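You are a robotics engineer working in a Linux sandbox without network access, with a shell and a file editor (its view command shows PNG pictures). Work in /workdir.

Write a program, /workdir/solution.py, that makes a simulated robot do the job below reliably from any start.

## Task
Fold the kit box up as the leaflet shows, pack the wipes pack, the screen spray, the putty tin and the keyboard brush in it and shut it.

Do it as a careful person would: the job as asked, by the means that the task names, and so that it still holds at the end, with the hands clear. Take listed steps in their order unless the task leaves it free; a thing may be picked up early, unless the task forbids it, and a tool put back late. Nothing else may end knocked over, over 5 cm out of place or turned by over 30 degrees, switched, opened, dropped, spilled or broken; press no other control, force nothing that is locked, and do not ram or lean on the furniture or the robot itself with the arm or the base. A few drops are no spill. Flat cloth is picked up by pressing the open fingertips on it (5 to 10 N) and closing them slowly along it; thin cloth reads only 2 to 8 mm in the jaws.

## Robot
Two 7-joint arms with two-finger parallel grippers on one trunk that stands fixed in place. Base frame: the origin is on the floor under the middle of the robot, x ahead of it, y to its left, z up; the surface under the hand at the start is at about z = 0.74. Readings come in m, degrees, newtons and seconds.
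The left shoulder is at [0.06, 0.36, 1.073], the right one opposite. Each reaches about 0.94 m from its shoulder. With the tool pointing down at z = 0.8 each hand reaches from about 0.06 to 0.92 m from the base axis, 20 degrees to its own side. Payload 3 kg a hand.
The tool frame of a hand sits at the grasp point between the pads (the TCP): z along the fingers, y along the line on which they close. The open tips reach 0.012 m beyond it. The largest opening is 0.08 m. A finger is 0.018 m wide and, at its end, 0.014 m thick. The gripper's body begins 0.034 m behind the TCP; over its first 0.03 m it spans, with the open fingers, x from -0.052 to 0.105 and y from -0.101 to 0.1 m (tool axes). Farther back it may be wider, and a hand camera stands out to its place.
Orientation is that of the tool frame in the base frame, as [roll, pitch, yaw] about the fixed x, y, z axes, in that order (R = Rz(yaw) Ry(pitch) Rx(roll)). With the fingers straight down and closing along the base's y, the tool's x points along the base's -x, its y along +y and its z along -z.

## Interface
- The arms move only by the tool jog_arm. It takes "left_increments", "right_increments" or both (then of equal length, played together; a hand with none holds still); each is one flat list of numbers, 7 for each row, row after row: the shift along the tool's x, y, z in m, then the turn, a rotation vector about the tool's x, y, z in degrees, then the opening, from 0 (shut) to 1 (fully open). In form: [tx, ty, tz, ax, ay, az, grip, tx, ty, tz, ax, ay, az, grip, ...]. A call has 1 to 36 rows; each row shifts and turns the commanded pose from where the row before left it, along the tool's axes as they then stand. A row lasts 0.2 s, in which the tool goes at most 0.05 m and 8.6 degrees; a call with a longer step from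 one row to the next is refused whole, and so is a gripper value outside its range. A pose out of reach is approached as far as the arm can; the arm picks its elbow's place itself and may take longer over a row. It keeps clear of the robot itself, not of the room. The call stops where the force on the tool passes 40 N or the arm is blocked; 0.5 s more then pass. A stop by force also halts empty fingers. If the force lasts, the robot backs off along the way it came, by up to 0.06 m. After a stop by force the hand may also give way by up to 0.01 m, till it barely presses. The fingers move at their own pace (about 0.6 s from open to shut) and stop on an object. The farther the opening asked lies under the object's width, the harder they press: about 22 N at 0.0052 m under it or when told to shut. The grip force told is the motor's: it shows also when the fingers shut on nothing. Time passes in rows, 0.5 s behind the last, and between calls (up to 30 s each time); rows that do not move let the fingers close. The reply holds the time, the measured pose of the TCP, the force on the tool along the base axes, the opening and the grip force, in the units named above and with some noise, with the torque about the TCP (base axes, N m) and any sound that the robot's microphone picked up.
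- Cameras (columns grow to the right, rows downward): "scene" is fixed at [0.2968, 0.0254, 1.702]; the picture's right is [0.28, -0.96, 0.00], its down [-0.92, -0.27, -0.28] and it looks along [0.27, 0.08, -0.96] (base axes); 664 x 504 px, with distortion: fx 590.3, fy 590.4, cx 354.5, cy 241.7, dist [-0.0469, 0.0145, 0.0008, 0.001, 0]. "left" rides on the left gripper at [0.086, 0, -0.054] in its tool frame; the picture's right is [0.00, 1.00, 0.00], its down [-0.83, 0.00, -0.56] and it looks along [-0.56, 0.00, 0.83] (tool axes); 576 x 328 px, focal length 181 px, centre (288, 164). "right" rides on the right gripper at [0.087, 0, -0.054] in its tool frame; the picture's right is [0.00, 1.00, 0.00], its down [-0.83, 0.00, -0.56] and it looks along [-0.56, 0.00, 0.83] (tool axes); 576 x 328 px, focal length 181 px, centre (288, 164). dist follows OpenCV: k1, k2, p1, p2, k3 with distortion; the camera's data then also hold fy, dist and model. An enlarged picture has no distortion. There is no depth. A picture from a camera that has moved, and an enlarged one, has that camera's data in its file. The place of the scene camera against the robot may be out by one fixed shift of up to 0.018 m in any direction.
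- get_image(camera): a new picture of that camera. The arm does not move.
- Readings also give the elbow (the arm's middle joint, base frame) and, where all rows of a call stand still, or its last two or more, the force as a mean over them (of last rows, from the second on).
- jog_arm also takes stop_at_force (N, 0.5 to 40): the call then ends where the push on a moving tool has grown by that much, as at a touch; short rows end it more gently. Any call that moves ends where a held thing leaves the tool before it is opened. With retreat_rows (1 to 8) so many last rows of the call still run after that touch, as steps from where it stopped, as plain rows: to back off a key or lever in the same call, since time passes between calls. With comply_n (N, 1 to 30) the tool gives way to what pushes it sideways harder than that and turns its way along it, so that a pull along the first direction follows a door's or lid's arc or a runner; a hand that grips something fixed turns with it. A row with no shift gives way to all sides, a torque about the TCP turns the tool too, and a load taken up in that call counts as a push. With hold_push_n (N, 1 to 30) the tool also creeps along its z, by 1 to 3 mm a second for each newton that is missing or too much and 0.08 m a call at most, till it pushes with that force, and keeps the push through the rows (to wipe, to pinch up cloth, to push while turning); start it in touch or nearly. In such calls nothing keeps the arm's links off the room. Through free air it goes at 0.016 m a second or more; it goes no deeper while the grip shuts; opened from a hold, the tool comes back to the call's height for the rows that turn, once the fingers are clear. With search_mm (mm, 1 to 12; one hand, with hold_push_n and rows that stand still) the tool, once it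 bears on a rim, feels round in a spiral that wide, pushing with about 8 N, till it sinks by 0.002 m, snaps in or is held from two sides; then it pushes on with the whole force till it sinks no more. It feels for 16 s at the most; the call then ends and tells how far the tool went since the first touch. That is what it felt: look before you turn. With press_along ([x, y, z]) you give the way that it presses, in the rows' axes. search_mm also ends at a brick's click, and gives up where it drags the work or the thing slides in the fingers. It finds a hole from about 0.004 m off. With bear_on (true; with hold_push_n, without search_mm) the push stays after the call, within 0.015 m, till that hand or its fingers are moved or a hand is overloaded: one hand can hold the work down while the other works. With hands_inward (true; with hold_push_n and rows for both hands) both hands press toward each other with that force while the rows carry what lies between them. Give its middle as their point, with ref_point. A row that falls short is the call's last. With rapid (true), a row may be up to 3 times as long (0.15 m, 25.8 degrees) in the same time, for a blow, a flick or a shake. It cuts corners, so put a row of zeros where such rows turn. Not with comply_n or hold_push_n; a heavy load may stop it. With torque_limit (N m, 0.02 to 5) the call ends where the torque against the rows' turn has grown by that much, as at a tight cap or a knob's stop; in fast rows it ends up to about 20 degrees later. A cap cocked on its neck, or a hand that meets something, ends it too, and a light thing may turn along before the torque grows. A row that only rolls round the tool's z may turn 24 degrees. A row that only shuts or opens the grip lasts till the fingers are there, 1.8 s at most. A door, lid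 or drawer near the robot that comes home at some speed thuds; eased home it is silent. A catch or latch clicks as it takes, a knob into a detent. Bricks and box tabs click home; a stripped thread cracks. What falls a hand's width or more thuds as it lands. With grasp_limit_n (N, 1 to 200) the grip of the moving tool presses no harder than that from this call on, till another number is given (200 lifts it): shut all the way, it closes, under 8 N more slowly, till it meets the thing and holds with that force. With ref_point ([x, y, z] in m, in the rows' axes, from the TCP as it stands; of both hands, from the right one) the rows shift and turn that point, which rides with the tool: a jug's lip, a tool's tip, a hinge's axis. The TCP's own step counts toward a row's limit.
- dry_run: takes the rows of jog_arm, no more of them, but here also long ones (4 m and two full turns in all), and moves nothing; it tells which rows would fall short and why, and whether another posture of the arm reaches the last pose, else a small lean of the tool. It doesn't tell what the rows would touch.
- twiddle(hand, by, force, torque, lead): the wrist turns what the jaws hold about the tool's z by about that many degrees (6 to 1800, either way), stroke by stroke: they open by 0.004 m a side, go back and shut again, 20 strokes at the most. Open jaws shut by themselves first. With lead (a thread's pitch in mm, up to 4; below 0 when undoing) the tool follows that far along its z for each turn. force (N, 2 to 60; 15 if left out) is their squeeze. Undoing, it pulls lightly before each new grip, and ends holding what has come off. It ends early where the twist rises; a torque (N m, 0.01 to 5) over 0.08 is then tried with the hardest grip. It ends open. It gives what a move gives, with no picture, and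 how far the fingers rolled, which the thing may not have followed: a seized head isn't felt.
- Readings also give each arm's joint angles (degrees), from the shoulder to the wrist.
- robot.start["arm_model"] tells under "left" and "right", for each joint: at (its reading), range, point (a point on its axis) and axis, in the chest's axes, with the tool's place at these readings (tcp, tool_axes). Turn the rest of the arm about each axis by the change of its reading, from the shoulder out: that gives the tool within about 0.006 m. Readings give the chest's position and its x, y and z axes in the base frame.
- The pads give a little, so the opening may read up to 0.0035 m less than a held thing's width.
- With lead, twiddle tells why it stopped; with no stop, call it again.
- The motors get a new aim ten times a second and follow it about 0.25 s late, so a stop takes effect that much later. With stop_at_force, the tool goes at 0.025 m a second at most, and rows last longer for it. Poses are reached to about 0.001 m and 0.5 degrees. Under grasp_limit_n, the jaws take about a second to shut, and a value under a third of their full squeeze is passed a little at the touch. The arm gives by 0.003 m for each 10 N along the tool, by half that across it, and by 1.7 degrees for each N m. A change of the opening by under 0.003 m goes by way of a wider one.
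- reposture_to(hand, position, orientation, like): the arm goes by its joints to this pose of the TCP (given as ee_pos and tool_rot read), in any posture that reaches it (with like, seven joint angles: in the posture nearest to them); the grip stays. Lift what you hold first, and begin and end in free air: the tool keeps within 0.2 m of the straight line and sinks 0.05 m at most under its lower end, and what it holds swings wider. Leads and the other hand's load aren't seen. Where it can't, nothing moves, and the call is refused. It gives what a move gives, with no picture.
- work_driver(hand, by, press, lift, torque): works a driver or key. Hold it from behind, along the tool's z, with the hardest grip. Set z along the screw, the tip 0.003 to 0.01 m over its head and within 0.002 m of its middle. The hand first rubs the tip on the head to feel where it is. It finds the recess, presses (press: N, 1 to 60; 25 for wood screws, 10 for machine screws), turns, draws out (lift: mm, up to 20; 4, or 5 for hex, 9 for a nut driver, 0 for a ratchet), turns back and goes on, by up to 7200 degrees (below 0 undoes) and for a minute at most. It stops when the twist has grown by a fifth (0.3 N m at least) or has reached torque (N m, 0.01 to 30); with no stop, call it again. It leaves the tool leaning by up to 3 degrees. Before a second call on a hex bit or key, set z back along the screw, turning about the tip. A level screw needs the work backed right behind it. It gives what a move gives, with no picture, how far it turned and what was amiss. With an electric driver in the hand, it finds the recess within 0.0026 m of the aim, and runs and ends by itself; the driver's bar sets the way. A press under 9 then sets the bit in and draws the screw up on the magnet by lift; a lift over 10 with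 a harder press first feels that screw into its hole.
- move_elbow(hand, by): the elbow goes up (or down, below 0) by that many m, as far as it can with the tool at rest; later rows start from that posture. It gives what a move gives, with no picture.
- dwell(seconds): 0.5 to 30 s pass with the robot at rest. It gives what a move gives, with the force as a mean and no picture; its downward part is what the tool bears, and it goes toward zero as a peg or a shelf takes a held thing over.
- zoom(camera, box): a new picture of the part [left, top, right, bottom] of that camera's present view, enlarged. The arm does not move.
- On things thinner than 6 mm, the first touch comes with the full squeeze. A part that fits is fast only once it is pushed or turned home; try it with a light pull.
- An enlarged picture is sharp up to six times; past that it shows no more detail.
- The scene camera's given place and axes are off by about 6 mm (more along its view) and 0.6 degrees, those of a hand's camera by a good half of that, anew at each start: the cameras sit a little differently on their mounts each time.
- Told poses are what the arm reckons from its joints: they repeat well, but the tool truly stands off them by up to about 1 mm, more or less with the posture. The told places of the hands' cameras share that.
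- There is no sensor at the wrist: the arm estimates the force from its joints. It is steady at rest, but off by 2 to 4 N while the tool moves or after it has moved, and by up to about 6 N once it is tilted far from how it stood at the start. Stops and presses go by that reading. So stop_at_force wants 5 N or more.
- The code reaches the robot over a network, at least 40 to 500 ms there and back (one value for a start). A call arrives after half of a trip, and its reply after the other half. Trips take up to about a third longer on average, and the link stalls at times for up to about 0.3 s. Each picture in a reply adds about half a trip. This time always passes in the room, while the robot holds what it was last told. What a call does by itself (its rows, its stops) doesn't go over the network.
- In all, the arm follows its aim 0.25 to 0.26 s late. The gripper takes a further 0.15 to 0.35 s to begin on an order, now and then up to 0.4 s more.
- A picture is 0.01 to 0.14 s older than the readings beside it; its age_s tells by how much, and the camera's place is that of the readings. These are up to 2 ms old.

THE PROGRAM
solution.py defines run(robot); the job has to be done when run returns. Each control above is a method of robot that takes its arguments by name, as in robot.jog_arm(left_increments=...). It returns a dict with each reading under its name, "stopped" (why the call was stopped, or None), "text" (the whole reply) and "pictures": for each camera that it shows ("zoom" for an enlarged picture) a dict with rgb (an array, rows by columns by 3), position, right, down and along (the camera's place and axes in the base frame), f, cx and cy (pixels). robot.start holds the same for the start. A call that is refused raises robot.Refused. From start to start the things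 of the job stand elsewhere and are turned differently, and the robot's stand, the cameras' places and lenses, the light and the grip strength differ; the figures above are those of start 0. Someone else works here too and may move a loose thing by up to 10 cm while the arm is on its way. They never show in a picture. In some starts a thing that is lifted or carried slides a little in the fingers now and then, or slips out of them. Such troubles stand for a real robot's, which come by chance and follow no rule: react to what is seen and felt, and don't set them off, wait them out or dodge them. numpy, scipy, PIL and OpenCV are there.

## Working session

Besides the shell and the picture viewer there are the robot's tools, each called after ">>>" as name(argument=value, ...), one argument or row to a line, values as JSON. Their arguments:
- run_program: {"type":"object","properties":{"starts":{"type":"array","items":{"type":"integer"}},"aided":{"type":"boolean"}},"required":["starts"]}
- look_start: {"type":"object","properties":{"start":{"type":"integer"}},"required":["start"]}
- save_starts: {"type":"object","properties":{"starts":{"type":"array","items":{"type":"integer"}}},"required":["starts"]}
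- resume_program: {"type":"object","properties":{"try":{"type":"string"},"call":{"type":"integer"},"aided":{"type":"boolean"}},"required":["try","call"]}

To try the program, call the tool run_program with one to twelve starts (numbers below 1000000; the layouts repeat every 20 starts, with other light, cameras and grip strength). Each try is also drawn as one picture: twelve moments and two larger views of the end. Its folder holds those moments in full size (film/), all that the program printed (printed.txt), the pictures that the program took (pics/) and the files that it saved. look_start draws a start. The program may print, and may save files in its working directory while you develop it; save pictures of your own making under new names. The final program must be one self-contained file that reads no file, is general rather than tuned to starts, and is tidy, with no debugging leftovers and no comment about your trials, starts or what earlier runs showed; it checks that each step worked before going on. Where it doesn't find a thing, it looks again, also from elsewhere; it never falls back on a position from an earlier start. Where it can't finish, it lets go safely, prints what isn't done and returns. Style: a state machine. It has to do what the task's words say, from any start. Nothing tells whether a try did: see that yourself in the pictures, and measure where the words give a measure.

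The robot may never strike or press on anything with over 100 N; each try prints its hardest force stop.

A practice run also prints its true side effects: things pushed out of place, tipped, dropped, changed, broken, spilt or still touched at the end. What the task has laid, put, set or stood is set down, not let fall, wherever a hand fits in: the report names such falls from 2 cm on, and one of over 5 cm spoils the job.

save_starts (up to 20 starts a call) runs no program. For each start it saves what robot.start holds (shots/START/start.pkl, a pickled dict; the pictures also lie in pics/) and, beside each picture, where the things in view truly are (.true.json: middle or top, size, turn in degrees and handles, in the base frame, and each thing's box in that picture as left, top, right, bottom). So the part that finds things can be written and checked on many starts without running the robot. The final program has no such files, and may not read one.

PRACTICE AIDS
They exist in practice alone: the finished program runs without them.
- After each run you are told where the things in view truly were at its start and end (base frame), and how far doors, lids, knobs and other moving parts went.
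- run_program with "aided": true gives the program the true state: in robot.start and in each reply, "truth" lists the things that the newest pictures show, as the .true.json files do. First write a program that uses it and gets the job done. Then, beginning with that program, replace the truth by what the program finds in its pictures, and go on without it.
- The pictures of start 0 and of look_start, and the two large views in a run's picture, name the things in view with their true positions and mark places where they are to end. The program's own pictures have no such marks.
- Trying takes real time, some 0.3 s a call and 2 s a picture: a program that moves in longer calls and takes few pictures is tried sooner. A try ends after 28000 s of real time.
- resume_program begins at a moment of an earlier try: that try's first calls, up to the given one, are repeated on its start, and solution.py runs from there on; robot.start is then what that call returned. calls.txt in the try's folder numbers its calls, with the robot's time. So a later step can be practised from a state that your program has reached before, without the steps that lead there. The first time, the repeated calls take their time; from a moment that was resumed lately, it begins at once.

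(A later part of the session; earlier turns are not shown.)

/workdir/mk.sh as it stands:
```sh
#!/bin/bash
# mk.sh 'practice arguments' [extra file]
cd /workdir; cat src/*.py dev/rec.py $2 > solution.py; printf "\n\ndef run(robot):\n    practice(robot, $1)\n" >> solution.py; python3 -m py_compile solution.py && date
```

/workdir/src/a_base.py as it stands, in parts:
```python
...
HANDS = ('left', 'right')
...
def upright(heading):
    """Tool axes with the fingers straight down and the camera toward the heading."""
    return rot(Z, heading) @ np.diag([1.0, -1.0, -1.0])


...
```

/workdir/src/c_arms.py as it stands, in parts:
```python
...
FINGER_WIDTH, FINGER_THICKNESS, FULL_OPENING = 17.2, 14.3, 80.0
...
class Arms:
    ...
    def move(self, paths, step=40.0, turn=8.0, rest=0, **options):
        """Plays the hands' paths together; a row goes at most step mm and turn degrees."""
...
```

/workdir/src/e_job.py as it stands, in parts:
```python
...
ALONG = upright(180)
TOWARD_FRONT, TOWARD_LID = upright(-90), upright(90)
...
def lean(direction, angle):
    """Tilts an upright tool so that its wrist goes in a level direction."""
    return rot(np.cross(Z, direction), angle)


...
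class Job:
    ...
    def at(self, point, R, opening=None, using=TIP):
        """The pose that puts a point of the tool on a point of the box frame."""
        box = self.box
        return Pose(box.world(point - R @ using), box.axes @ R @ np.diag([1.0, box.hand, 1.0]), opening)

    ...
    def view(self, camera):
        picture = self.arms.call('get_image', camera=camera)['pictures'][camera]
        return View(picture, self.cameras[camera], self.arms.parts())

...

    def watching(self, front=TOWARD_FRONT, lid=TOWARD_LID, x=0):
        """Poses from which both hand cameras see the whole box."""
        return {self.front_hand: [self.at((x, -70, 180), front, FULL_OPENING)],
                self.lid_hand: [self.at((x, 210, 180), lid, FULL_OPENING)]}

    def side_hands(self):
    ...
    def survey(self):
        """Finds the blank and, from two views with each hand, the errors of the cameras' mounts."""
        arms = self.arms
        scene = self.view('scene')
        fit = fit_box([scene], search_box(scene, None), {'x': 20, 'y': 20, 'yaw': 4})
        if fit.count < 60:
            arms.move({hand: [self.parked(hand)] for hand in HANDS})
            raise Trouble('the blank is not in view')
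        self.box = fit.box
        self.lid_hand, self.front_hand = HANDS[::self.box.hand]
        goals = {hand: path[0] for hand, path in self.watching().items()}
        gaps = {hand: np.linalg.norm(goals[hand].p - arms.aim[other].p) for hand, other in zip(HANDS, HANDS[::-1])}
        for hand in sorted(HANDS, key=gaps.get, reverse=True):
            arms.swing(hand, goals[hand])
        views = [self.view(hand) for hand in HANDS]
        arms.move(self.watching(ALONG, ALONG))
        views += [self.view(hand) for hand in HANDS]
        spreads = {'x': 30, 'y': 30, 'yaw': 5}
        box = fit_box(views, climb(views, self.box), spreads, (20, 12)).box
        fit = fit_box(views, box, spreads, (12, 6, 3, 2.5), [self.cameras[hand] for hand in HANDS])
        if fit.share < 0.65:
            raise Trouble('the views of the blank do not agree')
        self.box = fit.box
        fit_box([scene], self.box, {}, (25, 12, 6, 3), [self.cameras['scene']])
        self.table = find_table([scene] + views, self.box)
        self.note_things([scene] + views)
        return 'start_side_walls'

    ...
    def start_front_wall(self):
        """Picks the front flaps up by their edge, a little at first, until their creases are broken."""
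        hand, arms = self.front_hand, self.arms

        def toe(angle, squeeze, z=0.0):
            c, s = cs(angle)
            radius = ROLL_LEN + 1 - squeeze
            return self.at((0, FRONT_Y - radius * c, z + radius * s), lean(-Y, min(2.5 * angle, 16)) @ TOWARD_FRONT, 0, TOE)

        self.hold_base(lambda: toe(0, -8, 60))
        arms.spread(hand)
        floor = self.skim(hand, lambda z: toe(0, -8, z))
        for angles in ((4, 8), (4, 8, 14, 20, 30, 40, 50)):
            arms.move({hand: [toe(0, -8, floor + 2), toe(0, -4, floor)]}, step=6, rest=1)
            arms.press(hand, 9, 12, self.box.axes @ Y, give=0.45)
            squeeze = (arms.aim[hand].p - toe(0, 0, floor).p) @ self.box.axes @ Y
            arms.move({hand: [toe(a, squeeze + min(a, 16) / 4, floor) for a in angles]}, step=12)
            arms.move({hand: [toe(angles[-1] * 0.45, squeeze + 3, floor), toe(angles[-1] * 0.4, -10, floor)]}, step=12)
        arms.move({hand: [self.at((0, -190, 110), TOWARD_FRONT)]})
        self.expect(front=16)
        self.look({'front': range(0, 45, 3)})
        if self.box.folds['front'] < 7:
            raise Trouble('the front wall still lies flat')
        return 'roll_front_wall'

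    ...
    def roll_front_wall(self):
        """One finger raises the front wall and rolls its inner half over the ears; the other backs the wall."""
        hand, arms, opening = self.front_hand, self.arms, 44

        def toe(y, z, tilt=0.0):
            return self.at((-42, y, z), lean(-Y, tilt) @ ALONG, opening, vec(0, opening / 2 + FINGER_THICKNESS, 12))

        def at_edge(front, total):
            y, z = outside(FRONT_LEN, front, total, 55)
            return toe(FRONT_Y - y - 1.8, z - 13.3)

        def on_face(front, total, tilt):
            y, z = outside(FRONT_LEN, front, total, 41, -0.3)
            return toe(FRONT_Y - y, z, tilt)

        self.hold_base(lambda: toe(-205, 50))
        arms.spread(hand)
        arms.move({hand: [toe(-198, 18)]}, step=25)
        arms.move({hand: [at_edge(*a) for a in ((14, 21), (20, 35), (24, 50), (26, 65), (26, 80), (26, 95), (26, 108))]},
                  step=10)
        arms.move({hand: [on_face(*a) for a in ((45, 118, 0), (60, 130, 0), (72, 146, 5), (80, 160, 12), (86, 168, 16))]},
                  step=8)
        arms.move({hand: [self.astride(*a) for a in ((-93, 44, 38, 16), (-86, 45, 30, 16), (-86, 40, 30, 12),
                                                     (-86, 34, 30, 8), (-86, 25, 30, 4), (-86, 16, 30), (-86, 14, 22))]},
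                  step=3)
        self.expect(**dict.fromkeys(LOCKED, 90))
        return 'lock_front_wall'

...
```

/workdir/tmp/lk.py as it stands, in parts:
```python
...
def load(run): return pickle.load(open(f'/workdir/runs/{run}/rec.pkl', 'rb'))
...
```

```bash
cd /workdir && cat dev/rec.py && cat dev/x5.py && cat tmp/cl.py && ls dev tmp | head -150 && ls runs | tail -20
```

```text
# ======================================================================= practice-only recorder
import pickle, os, copy
np.set_printoptions(precision=1, suppress=True, linewidth=200)
TN = {'kit box front wall': 'front', 'kit box wall top': 'rim', 'kit box inner wall': 'inner', 'kit box back wall': 'back', 'kit box lid': 'lid', 'kit box lid flap': 'flap'}
def short(n): return ''.join(w[0] for w in n.split()) if ' ' in n else n[:2]
def seg_gap(a, b):
    t = np.linspace(0, 1, 12)[:, None]; A = a[0] + t * (a[1] - a[0]); B = b[0] + t * (b[1] - b[0])
    return np.linalg.norm(A[:, None] - B[None], axis=2).min() - a[2] - b[2]
PN = 'upper fore strut j6 wrist flange bar cam block fA fB'.split()
def gap_of(parts):
    n = len(parts) // 2
    t = np.linspace(0, 1, 12)[:, None]; P = np.array([a + t * (b - a) for a, b, r in parts]); r = np.array([p[2] for p in parts])
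    D = np.linalg.norm(P[:n, None, :, None] - P[None, n:, None], axis=-1).min((2, 3)) - r[:n, None] - r[n:]
    i, j = np.unravel_index(D.argmin(), D.shape)
    return D[i, j], PN[i], PN[j]
class Rec:
    def __init__(s, robot):
        s.r = robot; s.start = robot.start; s.Refused = robot.Refused; s.truth = []; s.n = 0; s.job = None; s.calls = []; s.gap = (999,); s.verbose = False; s.fmax = 0
    def __getattr__(s, name):
        def f(**kw):
            r = getattr(s.r, name)(**kw); s.n += 1
            if r.get('truth'): s.truth = r['truth']
            s.calls.append((name, kw, {k: v for k, v in r.items() if k != 'pictures'}))
            if 'left_ee_pos' in r and s.job:
                s.job.arms.reading = r; s.gap = min(s.gap, gap_of(s.job.arms.parts()))
                s.fmax = max(s.fmax, *[np.linalg.norm(r[h + '_ft_force']) for h in HANDS])
            ex = [l[:170] for l in r['text'].split('\n') if any(k in l for k in ('heard', 'out of reach', 'stopped in', 'left the'))]
            if ex: say('   !', s.n, ex)
            if s.verbose and name == 'jog_arm': s.job.log('     .')
            return r
        return f
LINES = []
def say(*a): LINES.append(' '.join(map(str, a)))
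def plain(o):
    if isinstance(o, tuple) and hasattr(o, '_fields'): return ('NT', type(o).__name__, [plain(v) for v in o])
    if isinstance(o, dict): return {k: plain(v) for k, v in o.items()}
    if isinstance(o, (list, tuple)): return type(o)(plain(v) for v in o)
    return o
def rich(o):
    if isinstance(o, tuple) and len(o) == 3 and isinstance(o[0], str) and o[0] == 'NT': return globals()[o[1]](*[rich(v) for v in o[2]])
    if isinstance(o, dict): return {k: rich(v) for k, v in o.items()}
    if isinstance(o, (list, tuple)): return type(o)(rich(v) for v in o)
    return o
class DevJob(Job):
    def __init__(s, robot):
        rec = Rec(robot); super().__init__(rec); rec.job = s; s.looks = []; s.snaps = {}; s.views = []; s.trail = []
    def true_state(s):
        out = {}
        for t in s.robot.truth:
            n = t['name']
            if n == 'kit box': out['pose'] = (np.array(t['centre']) * 1000, t['yaw'], t['tilt'])
            elif 'now' in t:
                if n in TN: out[TN[n]] = t['now']
                else:
                    w = n.split()[2:]; far = (w[0] == 'right') == (s.box.hand > 0)
                    out[('far ' if far else 'near ') + ' '.join(w[1:]).replace('side', 'wall').replace('lid wing', 'wing')] = t['now']
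        return out
    def log(s, tag):
        a = s.arms; out = f"{tag} #{s.robot.n} t={a.reading['t']:.0f}"
        if s.box is None: return say(out)
        for h, k in ((s.front_hand, 'F'), (s.lid_hand, 'D')):
            out += f" {k}{np.round(s.box.local(a.pose(h).p))}{np.round(np.array(a.reading[h + '_ft_force']) @ s.box.axes)}w{a.opening(h):.0f}"
        out = out.replace('. ', ' ').replace('.]', ']').replace('  ', ' ').replace('  ', ' ').replace('[ ', '[')
        T = s.true_state(); p = T.pop('pose', None)
        say(out, ' '.join(f'{short(n)}={v:.0f}' for n, v in sorted(T.items()) if abs(v) > 0.6), f'box{s.box.local(p[0])} tilt{p[2]}' if p else '')
    def view(s, camera):
        v = super().view(camera); x = (camera, {k: w for k, w in vars(v).items() if k in ('told', 'focal', 'centre', 'dist')}, np.uint8(np.clip(v.raw, 0, 255)), v.free > 0.5, s.true_state() if s.box else None)
        s.seen = getattr(s, 'seen', []) + [x]; s.views.append((s.robot.n, x, s.robot.truth))
        return v
    def note_things(s, views):
        seen = super().note_things(views); T = {t['name']: t for t in s.robot.truth}
        say(f'  things #{s.robot.n}', *[f"{short(n)}{s.box.local(s.spots[n].p)[:2].round()}" + (f"e{(s.spots[n].p[:2] - np.array(T[n]['centre'][:2]) * 1000).round()}" if n in T else '') for n in seen]); return seen
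    def look(s, *a, **k):
        before = s.box; s.seen = []
        try: return super().look(*a, **k)
        finally:
            T = {}
            for x in s.seen: T.update(x[4])
            p = T.pop('pose', None)
            s.looks.append(dict(n=s.robot.n, before=vars(before), after=vars(s.box), args=(a, k), seen=s.seen, cams={n: vars(c).copy() for n, c in s.cameras.items()}))
            say(f"  look #{s.robot.n} sh{LAST[0].share:.2f}/{LAST[0].count} at {s.box.x:.0f},{s.box.y:.0f},{s.box.yaw:.0f}", f"err{-s.box.local(p[0])[:2]} {wrap(s.box.yaw - p[1], 180):.1f}" if p else '',
                  ' '.join(f"{short(n)}={v:.0f}" + (f"/{T[n]:.0f}" if n in T else '') for n, v in s.box.folds.items() if (abs(v) > 0.6 or abs(T.get(n, 0)) > 2) and not (v == 90 and abs(T.get(n, 90) - 90) < 3)))
    def snap(s, state):
        key = state if state not in s.snaps else f'{state}@{s.robot.n}'
        s.snaps[key] = dict(n=s.robot.n, box=s.box and dict(vars(s.box)), cameras={n: dict(vars(c)) for n, c in s.cameras.items()}, aim={h: tuple(p) for h, p in s.arms.aim.items()},
                            swivel=dict(s.arms.swivel), carrying=s.arms.carrying, clicks=s.arms.clicks, extra=plain({k: v for k, v in vars(s).items() if k in KEEP}))
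    def step(s, state):
        if state == s.stop or s.fails >= s.tries: return 'done'
        s.snap(state); s.robot.gap = (999,); s.robot.fmax = 0; n0 = s.robot.n; mark = ''
        try: return getattr(s, state)()
        except Trouble as t:
            say('TROUBLE', state, t); s.log('   at'); s.fails += 1; mark = '!'
            if s.fails >= s.tries: return 'done'
            raise
        finally:
            g = s.robot.gap; sw = [round(s.arms.chains[h].elbow_circle(s.arms.chains[h].forward(s.arms.angles(h))[1])[0]) for h in HANDS]
            say(f"== {state} #{n0}-{s.robot.n} t={s.arms.reading['t']:.0f} gap {g[0]:.0f}{g[1:]} fmax {s.robot.fmax:.0f} sw{sw}")
            s.trail.append(short(state.replace('_', ' ')) + f'{n0}' + mark + (f'(gap{g[0]:.0f})' if g[0] < 20 else '') + (f'(f{s.robot.fmax:.0f})' if s.robot.fmax > 38 else ''))
    def save(s):
        pickle.dump(dict(snaps=s.snaps, calls=s.robot.calls, looks=s.looks, views=s.views, start={k: v for k, v in s.robot.start.items() if k != 'pictures'}), open('rec.pkl', 'wb'))
        open('log.txt', 'w').write('\n'.join(LINES) + '\n')
    def restore(s, folder, state):
        v = pickle.load(open(f'/workdir/runs/{folder}/rec.pkl', 'rb'))['snaps'][state]; b = v['box']
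        s.box = Box(b['x'], b['y'], b['yaw'], b['hand'], b['folds']); s.robot.n = v['n']
        for n, c in v['cameras'].items(): vars(s.cameras[n]).update(c)
        s.arms.aim = {h: Pose(*p) for h, p in v['aim'].items()}; vars(s).update(rich(v['extra'])); s.arms.swivel = v.get('swivel', s.arms.swivel); s.arms.carrying = v.get('carrying', False); s.arms.clicks = v.get('clicks', 0)
KEEP = ('front_hand', 'lid_hand', 'table', 'spots', 'packed', 'holding', 'farthest', 'load', 'held')
LAST = [None]; _fit = fit_box
def fit_box(*a, **k):
    LAST[0] = _fit(*a, **k); return LAST[0]
def practice(robot, resume=None, state='survey', stop=None, tries=1, verbose=False, cls=None, loud=False):
    if resume and 'arm_model' not in robot.start:
        robot.start['arm_model'] = pickle.load(open(f'/workdir/runs/{resume}/rec.pkl', 'rb'))['start']['arm_model']
    job = (cls or DevJob)(robot); job.robot.verbose = verbose; job.stop = stop; job.tries = tries; job.fails = 0
    if resume: job.restore(resume, state)
    try: job.run(state.split('@')[0])
    finally:
        job.snap('end'); job.save()
        print('\n'.join(l for l in LINES if loud or l.startswith('TROUBLE'))); print(' '.join(job.trail))
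    return job
class X5(DevJob):
    def start_side_walls(s):
        f, l = s.front_hand, s.lid_hand
        for (x, y0, y1, z, a) in ((-45, -70, 210, 180, 180), (0, -135, 275, 190, 90), (0, -135, 275, 100, 90), (45, -70, 210, 190, 0), (45, -70, 210, 110, 0), (0, -70, 210, 190, 90), (-45, -70, 210, 100, 180)):
            if a == 180 and z == 100: s.arms.move({f: [s.at((0, y0, 150), upright(-135))], l: [s.at((0, y1, 150), upright(135))]})
            s.arms.move({f: [s.at((x, y0, z), upright(-a))], l: [s.at((x, y1, z), upright(a))]}); s.log(f'v{a}')
            for h in HANDS: s.view(h)
        return 'done'
"""cl.py RUN a b : calls in the box frame"""
exec(open('/workdir/tmp/lk.py').read().split("if __name__")[0])
exec(open('/workdir/dev/rec.py').read().split('def seg_gap')[0])
R = load(sys.argv[1]); a, b = (int(sys.argv[2]), int(sys.argv[3])) if len(sys.argv) > 3 else (0, 9999)
box = [mkbox(v['box']) for v in R['snaps'].values() if v['box']][0]
first = min(v['n'] for v in R['snaps'].values()); hands = HANDS[::-box.hand]; last = None
for i, (n, kw, rep) in enumerate(R['calls'], first + 1):
    for L in R['looks']:
        if L['n'] == i: box = mkbox(L['after'])
    if 'left_ee_pos' in rep and a <= i <= b and n not in ('get_image',):
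        T = {}
        for t in rep.get('truth') or []:
            if t['name'] == 'kit box': T['box'] = box.local(np.array(t['centre']) * 1000).round(); T['tilt'] = t['tilt']
            elif 'now' in t and abs(t['now']) > 0.6:
                w = t['name'].split()[2:]
                if w[0] in ('left', 'right'): w[0] = 'far' if (w[0] == 'right') == (box.hand > 0) else 'near'
                T[''.join(x[0] for x in w) if t['name'] not in TN else TN[t['name']][:3]] = round(t['now'])
        o = f'{i} {n[:3]}{max(len(kw.get(h + "_increments", [])) for h in HANDS) // 7}'
        for h, k in zip(hands, 'FD'):
            o += f" {k}{box.local(np.array(rep[h + '_ee_pos']) * 1000)}{(np.array(rep[h + '_ft_force']) @ box.axes).round()}w{rep[h + '_width'] * 1000:.0f}"
        t = ' '.join(f'{k}={v}' for k, v in sorted(T.items()))
        print(' '.join((o + ' ' + (t if t != last else '')).replace('. ', ' ').replace('.]', ']').split()).replace('[ ', '[')); last = t
dev:
e1.py
e10.py
e11.py
e12.py
e13.py
e14.py
e15.py
e16.py
e17.py
e18.py
e19.py
e2.py
e20.py
e21.py
e22.py
e23.py
e24.py
e25.py
e26.py
e27.py
e28.py
e29.py
e3.py
e30.py
e31.py
e32.py
e33.py
e34.py
e35.py
e36.py
e37.py
e4.py
e5.py
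e6.py
e7.py
e8.py
e9.py
lib0.py
map.py
mock.py
mockjob.py
rec.py
x1.py
x2.py
x3.py
x4.py
x5.py

tmp:
a.png
b.png
cal.py
cal2.py
cl.py
col.py
ev.py
felt.py
geo.py
ik.py
k1.py
k2.py
k3.py
k4.py
lay.py
lk.py
m0.png
m1.png
m2.png
m3.png
map.log
map.pkl
mont.py
p.sh
pack.py
pack2.py
pl.py
q.sh
rect.py
showmap.py
sw.py
t1.py
t10.py
t11.py
t12.py
t2.py
t3.py
t4.py
t5.py
t6.py
t7.py
t8.py
t9.py
tab.py
tables.pkl
ti.py
top.py
truth.pkl
tx.py
v1.py
v2.py
065_start12
065_start5
065_start6
066_start1
066_start12
066_start5
066_start6
067_start1
068_start1
069_start1
070_start1
071_start1
072_start1
073_start1
074_start1
075_start1
076_start16
077_start16
077_start3
077_start30
```

```bash
cd /workdir && python3 - <<'E'
import re
p='src/e_job.py'; s=open(p).read()
s=s.replace('''    def watching(self, front=TOWARD_FRONT, lid=TOWARD_LID, x=0):
        """Poses from which both hand cameras see the whole box."""
        return {self.front_hand: [self.at((x, -70, 180), front, FULL_OPENING)],
                self.lid_hand: [self.at((x, 210, 180), lid, FULL_OPENING)]}
''','''    def watching(self, heading=90, x=0, apart=140, height=180):
        """Poses from which both hand cameras, turned outward to this heading, see the whole box."""
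        return {hand: [self.at((x, 70 + s * apart, height), upright(s * heading), FULL_OPENING)]
                for hand, s in ((self.front_hand, -1), (self.lid_hand, 1))}
''')
s=s.replace("self.watching(ALONG, ALONG)","self.watching(180)")
s=s.replace('''        views = [self.view(hand) for hand in HANDS]
        arms.move(self.watching(180))
        views += [self.view(hand) for hand in HANDS]
''','''        views = []
        for station in ((90,), (0, 45, 140, 190), (90, 0, 205, 100), (180, -45)):
            arms.move(self.watching(*station))
            views += [self.view(hand) for hand in HANDS]
''')
s=s.replace("from two views with each hand","from several views with each hand")
s=s.replace("lean(-Y, min(2.5 * angle, 16)) @ TOWARD_FRONT","lean(-Y, min(1.2 * angle, 16)) @ TOWARD_FRONT")
s=s.replace('''        hand, arms, opening = self.front_hand, self.arms, 44

        def toe(y, z, tilt=0.0):
            return''','''        hand, arms = self.front_hand, self.arms

        def toe(y, z, tilt=0.0):
            opening = float(np.clip(y + 198, 0, 44))
            return''')
open(p,'w').write(s)
E
./mk.sh ""
```

```text
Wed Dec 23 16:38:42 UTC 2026
```

>>> run_program(
  starts=[16],
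  aided=true,
)

```text
start 16: the program ran to its end; ended at 460 s after 266 calls; force stops 0; side effects: kit brush is still touched; picture: runs/078_start16/film.png
truly, at the start (base frame, m): kit box middle [0.497, 0.02, 0.741], turned 6.0 degrees; wipes pack middle [0.663, 0.161, 0.75], turned -61.0 degrees; kit box inside top [0.497, 0.021, 0.743], turned 6.0 degrees; screen spray middle [0.718, 0.34, 0.75], turned -12.0 degrees; putty tin middle [0.688, -0.12, 0.75], turned -137.0 degrees; keyboard brush middle [0.727, 0.009, 0.749], turned -146.0 degrees; kit box inner wall middle [0.513, -0.144, 0.741], turned to 0.0 degrees (shut 90.0, open 0.0); kit box wall top middle [0.511, -0.116, 0.741], turned to -0.0 degrees (shut 90.0, open 0.0); kit box front wall middle [0.508, -0.089, 0.741], turned to -0.0 degrees (shut 90.0, open 0.0); kit box left front ear middle [0.405, -0.1, 0.741], turned to -0.0 degrees (shut 90.0, open 0.0); kit box right front ear middle [0.611, -0.08, 0.741], turned to -0.0 degrees (shut 90.0, open 0.0); kit box lid flap middle [0.467, 0.329, 0.741], turned to 0.0 degrees (shut 90.0, open 0.0); kit box lid middle [0.477, 0.231, 0.741], turned to 0.0 degrees (shut 90.0, open 0.0); kit box right lid wing middle [0.569, 0.243, 0.741], turned to 0.0 degrees (shut 90.0, open 0.0); kit box left side middle [0.394, 0.01, 0.741], turned to -0.0 degrees (shut 90.0, open 0.0); kit box left lid wing middle [0.383, 0.225, 0.741], turned to 0.0 degrees (shut 90.0, open 0.0)
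truly, at the end (base frame, m): kit box middle [0.469, -0.109, 0.741], turned -4.0 degrees; wipes pack middle [0.663, 0.161, 0.75], turned -61.0 degrees; kit box inside top [0.469, -0.107, 0.743], turned -4.0 degrees; screen spray middle [0.718, 0.34, 0.75], turned -12.0 degrees; putty tin middle [0.688, -0.12, 0.75], turned -137.0 degrees; keyboard brush middle [0.516, -0.15, 0.799], turned 179.0 degrees; kit box right side middle [0.548, -0.114, 0.766], turned to 89.0 degrees (shut 90.0, open 0.0); kit box wall top middle [0.464, -0.19, 0.791], turned to 80.0 degrees (shut 90.0, open 0.0); kit box inner wall middle [0.464, -0.186, 0.767], turned to 99.1 degrees (shut 90.0, open 0.0); kit box front wall middle [0.463, -0.193, 0.766], turned to 89.5 degrees (shut 90.0, open 0.0); kit box left front ear middle [0.414, -0.187, 0.767], turned to 89.6 degrees (shut 90.0, open 0.0); kit box right back ear middle [0.526, -0.031, 0.766], turned to 87.9 degrees (shut 90.0, open 0.0); kit box left side middle [0.389, -0.104, 0.766], turned to 89.0 degrees (shut 90.0, open 0.0); kit box back wall middle [0.475, -0.003, 0.753], turned to 27.9 degrees (shut 90.0, open 0.0); kit box left back ear middle [0.422, -0.024, 0.766], turned to 87.0 degrees (shut 90.0, open 0.0); kit box right lid wing middle [0.555, 0.078, 0.818], turned to 90.7 degrees (shut 90.0, open 0.0)
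truly, parts that move: kit box inner wall turns from 90 (shut) to 0 (open) degrees: 0 at the start, 0 to 108.7 on the way, 99.1 at the end; kit box wall top turns from 90 (shut) to 0 (open) degrees: -0 at the start, -0 to 87.1 on the way, 80 at the end; kit box front wall turns from 90 (shut) to 0 (open) degrees: -0 at the start, -0 to 92 on the way, 89.5 at the end; kit box left front ear turns from 90 (shut) to 0 (open) degrees: -0 at the start, -42.1 to 141 on the way, 89.6 at the end; kit box right front ear turns from 90 (shut) to 0 (open) degrees: -0 at the start, -38.2 to 140.3 on the way, 89.6 at the end; kit box lid flap turns from 90 (shut) to 0 (open) degrees: 0 at the start, -0.1 to 167.8 on the way, 94.9 at the end; kit box lid turns from 90 (shut) to 0 (open) degrees: 0 at the start, -2.7 to 2 on the way, -1.2 at the end; kit box right lid wing turns from 90 (shut) to 0 (open) degrees: 0 at the start, 0 to 170.6 on the way, 90.7 at the end
TROUBLE pack_thing the keyboard brush met something on its way down
su0 ssw15 fsw55 ffe66 sfw81 rfw96 lfw103 mr120 fbe136 slf153 clf193 rbw212 pt226 pt239 cp246 pt249 pt261!
```

```bash
cd /workdir && cat runs/078_start16/log.txt
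```

```text
  things #15 kb[229. -32.]e[2. 1.] pt[ 178. -156.]e[2. 2.] ss[250. 296.]e[ 3. -2.] wp[179. 122.]e[ 3. -2.]
== survey #0-15 t=20 gap 66('bar', 'bar') fmax 4 sw[36, 32]
  look #20 sh0.86/235 at 499,21,5 err[2.  0.7] -0.7 
  look #36 sh0.72/153 at 502,19,6 err[ 2.1 -1.9] -0.5 fw=11/12 nw=9/8
  look #39 sh0.88/238 at 502,21,5 err[ 2.3 -0.4] -0.6 fw=11/12 nw=7/8
  look #55 sh0.80/210 at 499,21,5 err[1.5 0.1] -0.8 fw=16/18 nw=13/14
== start_side_walls #15-55 t=84 gap 31('bar', 'j6') fmax 27 sw[52, 46]
  look #58 sh0.89/239 at 500,21,5 err[ 1.8 -0.4] -0.8 fw=16/18 nw=13/14
  look #62 sh0.80/200 at 506,23,5 err[2.2 1. ] 0.3 fw=129/138 ffe=0/-4 fbe=0/-4 nw=127/127
== fold_side_walls #55-66 t=112 gap 31('cam', 'block') fmax 26 sw[50, 47]
  look #70 sh0.81/250 at 507,25,5 err[2.3 0.3] -0.1 fw=92/90 ffe=-19/-19 fbe=-19/-19 nw=90 nfe=-20 nbe=-16/-20
  look #81 sh0.93/138 at 507,26,5 err[1.1 2.3] 0.1 fw=86/85 ffe=75/73 fbe=-23/-19 nw=86 nfe=75/73 nbe=-16
== fold_front_ears #66-81 t=138 gap 38('bar', 'block') fmax 17 sw[47, 60]
  look #96 sh0.92/149 at 508,28,5 err[1.1 2.7] 0.1 fr=18/15 ri=0/3 fw=82/81 ffe=75 fbe=-23/-19 nw=83 nfe=74/73 nbe=-16/-20
== start_front_wall #81-96 t=158 gap 141('bar', 'block') fmax 17 sw[47, 59]
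   ! 101 ['stopped in row 18 (right hand): the held thing left the tool; the commanded pose is now the measured one']
   ! 102 ['stopped in row 1 (right hand): the held thing left the tool; the commanded pose is now the measured one']
== roll_front_wall #96-103 t=178 gap 31('bar', 'bar') fmax 16 sw[46, 52]
   ! 116 ['heard: click, click']
== lock_front_wall #103-120 t=204 gap 31('bar', 'bar') fmax 24 sw[46, 60]
  things #125 kb[219. -38.]e[3. 0.] pt[ 167. -162.]e[1. 2.] ss[239. 292.]e[2. 0.] wp[170. 121.]e[3. 3.]
  look #128 sh0.88/453 at 511,24,5 err[1.7 0.3] -0.2 ri=90/87 fbe=-19 nbe=-20/-20
  look #136 sh0.73/359 at 466,-94,-2 err[1.7 0.9] -0.3 ri=90/86 in=90/93 fbe=-19 nbe=-20
== make_room #120-136 t=225 gap 43('bar', 'block') fmax 2 sw[58, 43]
  look #140 sh0.56/236 at 466,-95,-2 err[2.2 0.4] -0.1 ri=90/86 in=90/93 fbe=-20/-19 nbe=-20/-20
  look #153 sh0.62/221 at 466,-95,-2 err[ 1.1 -0.6] -0.1 ri=90/86 in=90/93 fbe=86/89 nbe=84/88
== fold_back_ears #136-153 t=255 gap 92('block', 'block') fmax 24 sw[56, 67]
  look #156 sh0.82/279 at 466,-94,-2 err[0.6 0.3] -0.2 ri=90/86 in=90/93 fbe=83 nbe=84
  look #193 sh0.73/314 at 467,-95,-3 err[1.2 0.2] -0.7 ri=90/82 in=90/97 fl=19/19 fbe=81 fw=21/16 nbe=81 nw=17/16
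== start_lid_flaps #153-193 t=322 gap 94('bar', 'bar') fmax 32 sw[51, 70]
  look #196 sh0.77/261 at 468,-95,-3 err[1.6 0.4] -0.7 ri=90/82 fl=23/19 fbe=84/88 fw=19/16 nbe=80/87 nw=14/16
  look #212 sh0.84/215 at 465,-96,-3 err[-1.4 -0.6] -0.4 ri=90/82 fl=90/95 fbe=78/88 fw=91/91 nbe=82/87 nw=52/50
== crease_lid_flaps #193-212 t=369 gap 20('block', 'block') fmax 31 sw[56, 71]
  look #215 sh0.71/257 at 467,-96,-3 err[ 1.4 -0.5] 0.2 ri=90/82 in=90/97 fl=83/95 fbe=79 fw=90/91 nbe=81/87 nw=51/50
  look #226 sh0.73/438 at 468,-96,-3 err[1.2 1.8] -0.1 ri=90/80 in=90/99 ba=29/29 fl=95/95 fbe=82 fw=91/91 nbe=82 nw=52/49
== raise_back_wall #212-226 t=399 gap 130('bar', 'flange') fmax 3 sw[46, 71]
  things #229 kb[255. 119.]e[ 2. -0.] pt[223. -10.]e[2. 1.] ss[229. 449.]e[2. 0.] wp[185. 265.]e[ 4. -2.]
  things #234 kb[254. 118.]e[ 1. -1.] ss[229. 452.]e[3. 3.] wp[183. 267.]e[ 2. -0.]
== pick_thing #226-239 t=420 gap 376('j6', 'bar') fmax 2 sw[47, 72]
  look #241 sh0.73/62 at 470,-108,-1 err[  3. -10.] 1.5 ri=90/80 in=90/99 ba=27/29 fl=95 fbe=81/88 fw=92/91 nbe=82/87 nw=52
== pack_thing #239-246 t=434 gap 176('bar', 'bar') fmax 3 sw[48, 72]
  look #248 sh0.59/98 at 470,-119,-1 err[  2.6 -15.8] 1.6 ri=90/80 in=90/99 ba=30/29 fl=95 fbe=81/88 fw=95/91 nbe=82/87 nw=52
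  things #249 kb[ 47. -21.]e[ 3. -3.] pt[223.   3.]e[ 6. -2.]
== check_packing #246-249 t=435 gap 178('bar', 'bar') fmax 2 sw[46, 72]
  things #252 kb[ 47. -21.]e[ 4. -3.] pt[223.   3.]e[ 6. -2.] ss[238. 465.]e[2. 0.] wp[188. 285.]e[2. 1.]
  things #256 kb[ 46. -18.]e[3. 0.] pt[222.   5.]e[4. 1.]
== pick_thing #249-261 t=455 gap 410('bar', 'bar') fmax 2 sw[64, 57]
  look #263 sh0.74/56 at 473,-118,-1 err[ 4.4 -8.9] 3.0 ri=90/80 in=90/99 ba=29/28 fl=95 fbe=81/88 fw=94/91 nbe=82/87 nw=52
   ! 266 ["stopped in row 5 (right hand): the force on the tool changed by as much as was asked; the commanded pose now lies on the row's line, as far along as the tool got"]
TROUBLE pack_thing the keyboard brush met something on its way down
 at #266 t=460 F[45 -31 71][2 1 0]w31 D[-53 587 244][-0 -0 -0]w80 ba=28 fbe=88 fw=89 fw=91 fr=90 in=99 nbe=87 nfe=90 nw=89 ri=80 box[-4.4  8.9  1. ] tilt0
== pack_thing #261-266 t=460 gap 441('bar', 'bar') fmax 3 sw[64, 57]
```

View /workdir/runs/078_start16/film.png

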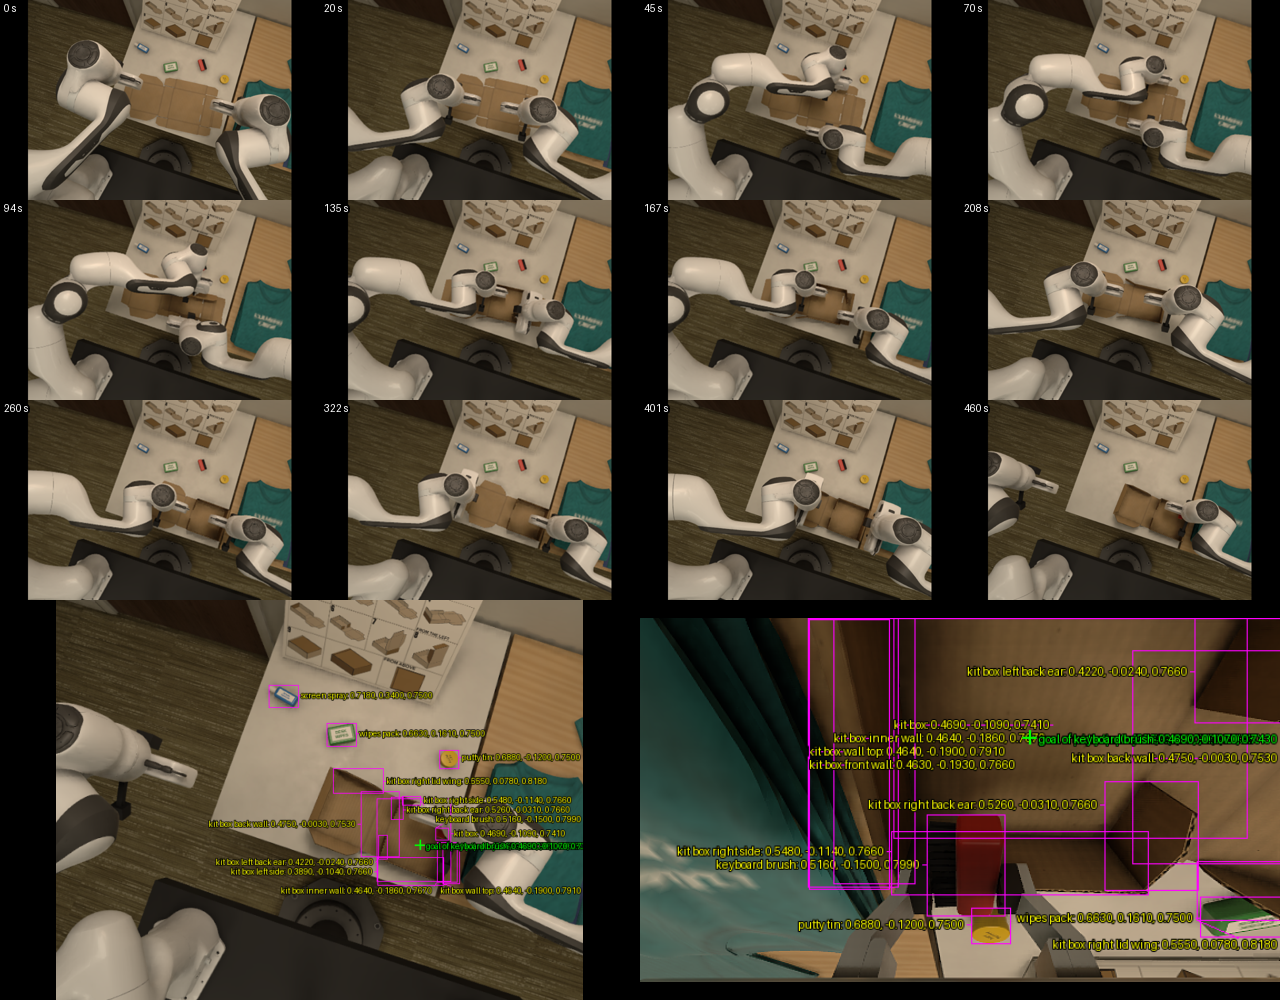

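```bash
cd /workdir && cat tmp/lk.py && python3 tmp/lk.py 078_start16 241 && cp tmp/a.png tmp/m0.png && python3 tmp/lk.py 078_start16 248 && cp tmp/a.png tmp/m1.png && python3 tmp/lk.py 078_start16 226 && python3 -c "
import cv2,numpy as np
a=[cv2.imread(f'tmp/{n}.png') for n in ('m0','m1','a')]; print([x.shape for x in a])
w=max(x.shape[1] for x in a); cv2.imwrite('tmp/b.png',np.vstack([np.pad(x,((0,0),(0,w-x.shape[1]),(0,0))) for x in a]))"
```

```text
"""lk.py RUN look_index [redo]: draws the stored looks"""
import pickle, sys, time, glob
exec(''.join(open(f).read() for f in sorted(glob.glob('/workdir/src/*.py'))))
np.set_printoptions(precision=1, suppress=True, linewidth=200)
def draw(view, box, k=2, matches=True, crop=True):
    im = cv2.resize(np.clip(view.rgb[..., ::-1] * (0.6 + 0.4 * view.free[..., None]), 0, 255).astype('u1'), None, fx=k, fy=k, interpolation=cv2.INTER_CUBIC)
    for c in box.solids():
        uv = (view.project(c) + 0.5) * k - 0.5
        cv2.polylines(im, [cv2.convexHull(np.int32(np.clip(uv, -4000, 4000) * 8))], True, (255, 255, 0), 1, cv2.LINE_AA, 3)
    return im
def mkbox(b): return Box(b['x'], b['y'], b['yaw'], b['hand'], b['folds'])
def views_of(L):
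    out = []
    for name, geo, raw, free, T in L['seen']:
        cam = Camera(1, 1); vars(cam).update(L['cams'][name])
        v = View.__new__(View); vars(v).update(geo); v.camera = cam; v.raw = raw.astype(np.float32); v.shape = raw.shape[:2]; v.free = free.astype(np.float32); v.balance(); v.name = name; out.append(v)
    return out
def truth_of(L):
    T = {}
    for x in L['seen']: T.update(x[4] or {})
    return T
def load(run): return pickle.load(open(f'/workdir/runs/{run}/rec.pkl', 'rb'))
if __name__ == '__main__':
    R = load(sys.argv[1]); L = [l for l in R['looks'] if l['n'] == int(sys.argv[2])][0]
    k = float(sys.argv[3]) if len(sys.argv) > 3 else 1.7
    cv2.imwrite('/workdir/tmp/a.png', np.vstack([draw(v, mkbox(L['after']), k) for v in views_of(L)]))
[(558, 979, 3), (558, 979, 3), (1116, 979, 3)]
```

View /workdir/tmp/b.png

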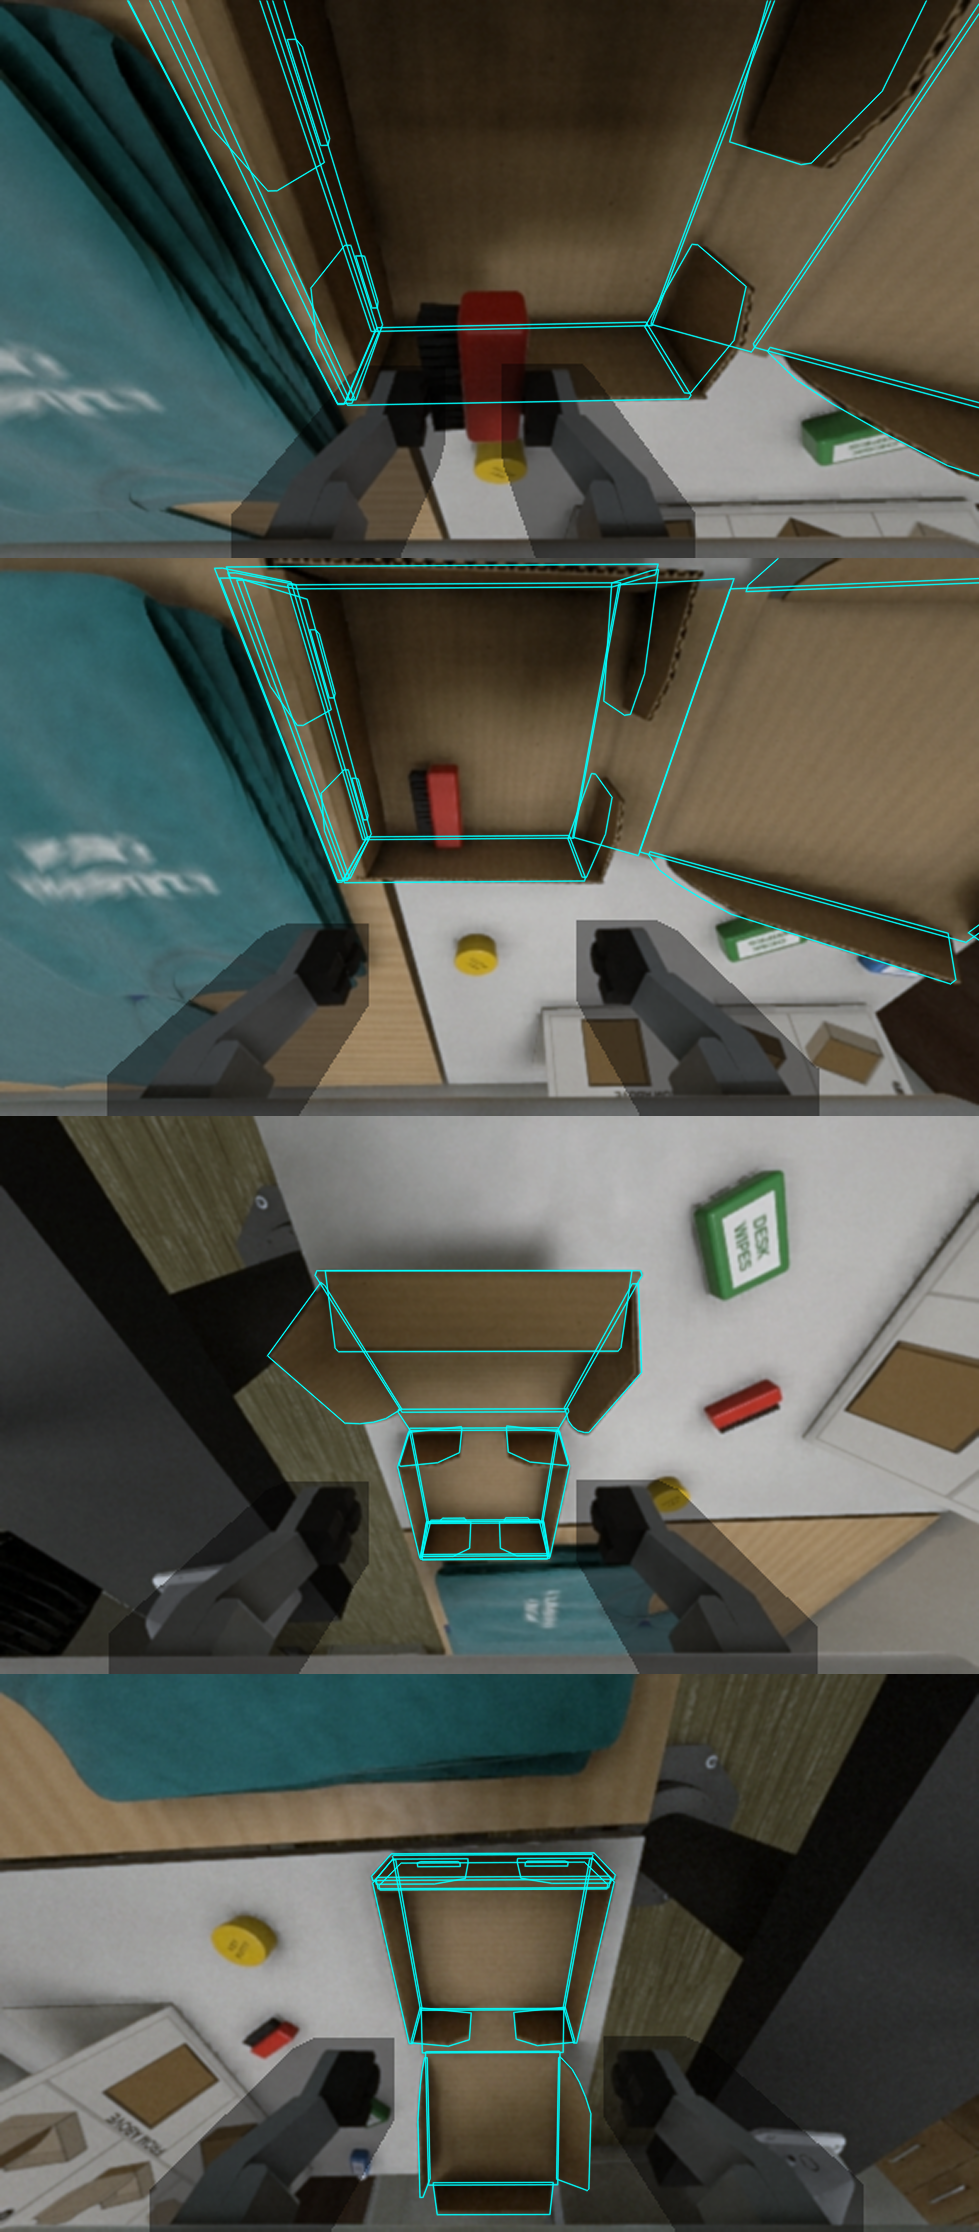

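```bash
cd /workdir && cat > tmp/ih.py <<'E'
exec(open('/workdir/tmp/lk.py').read().split("if __name__")[0])
R = load(sys.argv[1]); first = min(v['n'] for v in R['snaps'].values())
print({k: v['n'] for k, v in R['snaps'].items()})
print({n: c['mount'] for n, c in R['snaps']['end']['cameras'].items()})
for i, (n, kw, rep) in enumerate(R['calls'], first + 1):
    if int(sys.argv[2]) <= i <= int(sys.argv[3]):
        T = {t['name']: t for t in rep.get('truth') or []}; t = T.get(sys.argv[4]); h = sys.argv[5]
        print(i, n, *((np.array(rep[h + '_ee_pos']) * 1000, rep[h + '_tool_rot'], rep[h + '_width'], rep[h + '_ft_force']) if h + '_ee_pos' in rep else ()), *((np.array(t['centre']) * 1000, t['yaw'], t['tilt']) if t else ()))
E
python3 tmp/ih.py 078_start16 232 266 'keyboard brush' right
```

```text
{'survey': 0, 'start_side_walls': 15, 'fold_side_walls': 55, 'fold_front_ears': 66, 'start_front_wall': 81, 'roll_front_wall': 96, 'lock_front_wall': 103, 'make_room': 120, 'fold_back_ears': 136, 'start_lid_flaps': 153, 'crease_lid_flaps': 193, 'raise_back_wall': 212, 'pick_thing': 226, 'pack_thing': 239, 'check_packing': 246, 'pick_thing@249': 249, 'pack_thing@261': 261, 'end': 266}
{'scene': array([-2.3, 10.8, -2.9, -0.6,  0.5,  0.2]), 'left': array([ 5.4, -1.5, -0.8, -0.2, -0. ,  0.5]), 'right': array([-2.1, -1.1, -1.1,  0.1, -0.2,  0.4])}
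232 move_elbow [ 430.1 -471.   981.7] [179.9, -0.1, 179.9] 0.08 [1.1, 0.5, -0.6] [727.   9. 749.] -146.0 0
233 jog_arm [ 429.9 -471.1  981.8] [179.9, -0.1, 179.9] 0.08 [1.6, 0.1, 0.1] [727.   9. 749.] -146.0 0
234 get_image [727.   9. 749.] -146.0 0
235 jog_arm [ 429.9 -471.2  981.8] [179.9, -0.1, 179.9] 0.08 [0.9, -0.3, 0.5] [727.   9. 749.] -146.0 0
236 jog_arm [ 429.9 -471.2  981.8] [179.9, -0.1, 179.9] 0.08 [0.6, 0.7, 0.3] [727.   9. 749.] -146.0 0
237 jog_arm [ 430.1 -471.2  981.7] [179.9, -0.1, 179.9] 0.08 [0.7, 0.7, 0.3] [727.   9. 749.] -146.0 0
238 jog_arm [ 430.1 -471.2  981.7] [179.9, -0.1, 179.9] 0.08 [0.9, 0.7, 0.6] [727.   8. 749.] -146.0 0
239 jog_arm [ 430.2 -471.1  981.7] [179.9, -0.1, 179.9] 0.08 [0.6, 0.3, 0.2] [727.   8. 767.] -146.0 0
240 jog_arm [ 430.  -471.2  981.7] [179.9, -0.1, 179.9] 0.08 [1.4, -0.6, 0.1] [ 503. -126.  809.] 178.0 0
241 get_image [ 504. -126.  809.] 178.0 0
242 get_image [ 504. -126.  809.] 177.0 0
243 jog_arm [ 430.1 -471.   981.7] [179.9, -0.1, -180.0] 0.08 [1.9, -0.7, 0.9] [ 514. -137.  813.] 179.0 0
244 jog_arm [ 430.  -471.1  981.7] [179.9, -0.1, 179.9] 0.08 [3.3, 0.5, 0.6] [ 513. -136.  753.] 179.0 0
245 jog_arm [ 430.1 -471.2  981.7] [179.9, -0.1, 179.9] 0.08 [3.2, 0.6, 0.6] [ 513. -139.  752.] 179.0 0
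246 jog_arm [ 430.1 -471.1  981.8] [179.9, -0.1, 179.9] 0.08 [2.7, 0.4, 0.3] [ 513. -138.  752.] 179.0 0
247 jog_arm [ 430.1 -471.3  981.7] [179.8, -0.1, 179.9] 0.08 [1.9, 0.7, 0.3] [ 513. -138.  752.] 179.0 0
248 get_image [ 513. -138.  752.] 179.0 0
249 get_image [ 513. -138.  752.] 179.0 0
250 get_image [ 513. -138.  752.] 179.0 0
251 get_image [ 513. -138.  752.] 179.0 0
252 get_image [ 513. -138.  752.] 179.0 0
253 jog_arm [ 430.1 -471.4  981.4] [179.9, -0.1, 179.9] 0.08 [1.7, 0.2, 0.0] [ 513. -138.  752.] 179.0 0
254 jog_arm [ 517.1 -142.3  933.3] [-179.6, -0.1, 179.9] 0.039 [0.3, -0.6, -0.5] [ 513. -138.  752.] 179.0 0
255 jog_arm [ 515.7 -142.3  818.2] [-179.8, -0.1, -179.6] 0.039 [0.5, 1.2, -2.0] [ 513. -138.  752.] 179.0 0
256 get_image [ 513. -138.  752.] 179.0 0
257 jog_arm [ 515.9 -139.5  782.9] [-179.9, -0.1, 177.9] 0.046 [2.3, 0.1, -0.1] [ 513. -138.  752.] 179.0 0
258 jog_arm [ 515.5 -139.4  763.1] [-179.8, -0.1, 178.0] 0.046 [-0.2, 0.9, 0.1] [ 513. -144.  752.] 178.0 0
259 jog_arm [ 515.6 -139.5  763.2] [-179.8, -0.1, 178.0] 0.0392 [-0.5, 1.1, 0.4] [ 513. -143.  752.] 178.0 0
260 jog_arm [ 515.6 -139.5  763.5] [-179.8, -0.1, 178.0] 0.0312 [0.1, 0.9, 1.0] [ 514. -140.  752.] 178.0 1
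261 jog_arm [ 515.4 -139.3  777.7] [-179.8, -0.1, 178.0] 0.0312 [0.8, -0.4, -0.8] [ 513. -140.  766.] 178.0 1
262 jog_arm [ 507.1 -150.5  821.4] [-179.9, 0.1, 178.5] 0.0312 [1.0, -0.1, -1.3] [ 505. -151.  810.] 179.0 1
263 get_image [ 505. -151.  810.] 179.0 1
264 get_image [ 505. -151.  810.] 179.0 1
265 jog_arm [ 517.2 -149.   822.3] [-179.9, 0.1, 179.0] 0.0312 [0.7, -1.5, -2.5] [ 515. -149.  811.] 179.0 1
266 jog_arm [ 517.9 -149.6  810.9] [-179.9, 0.1, 179.0] 0.0312 [2.0, 0.8, 0.4] [ 516. -150.  799.] 179.0 1
```

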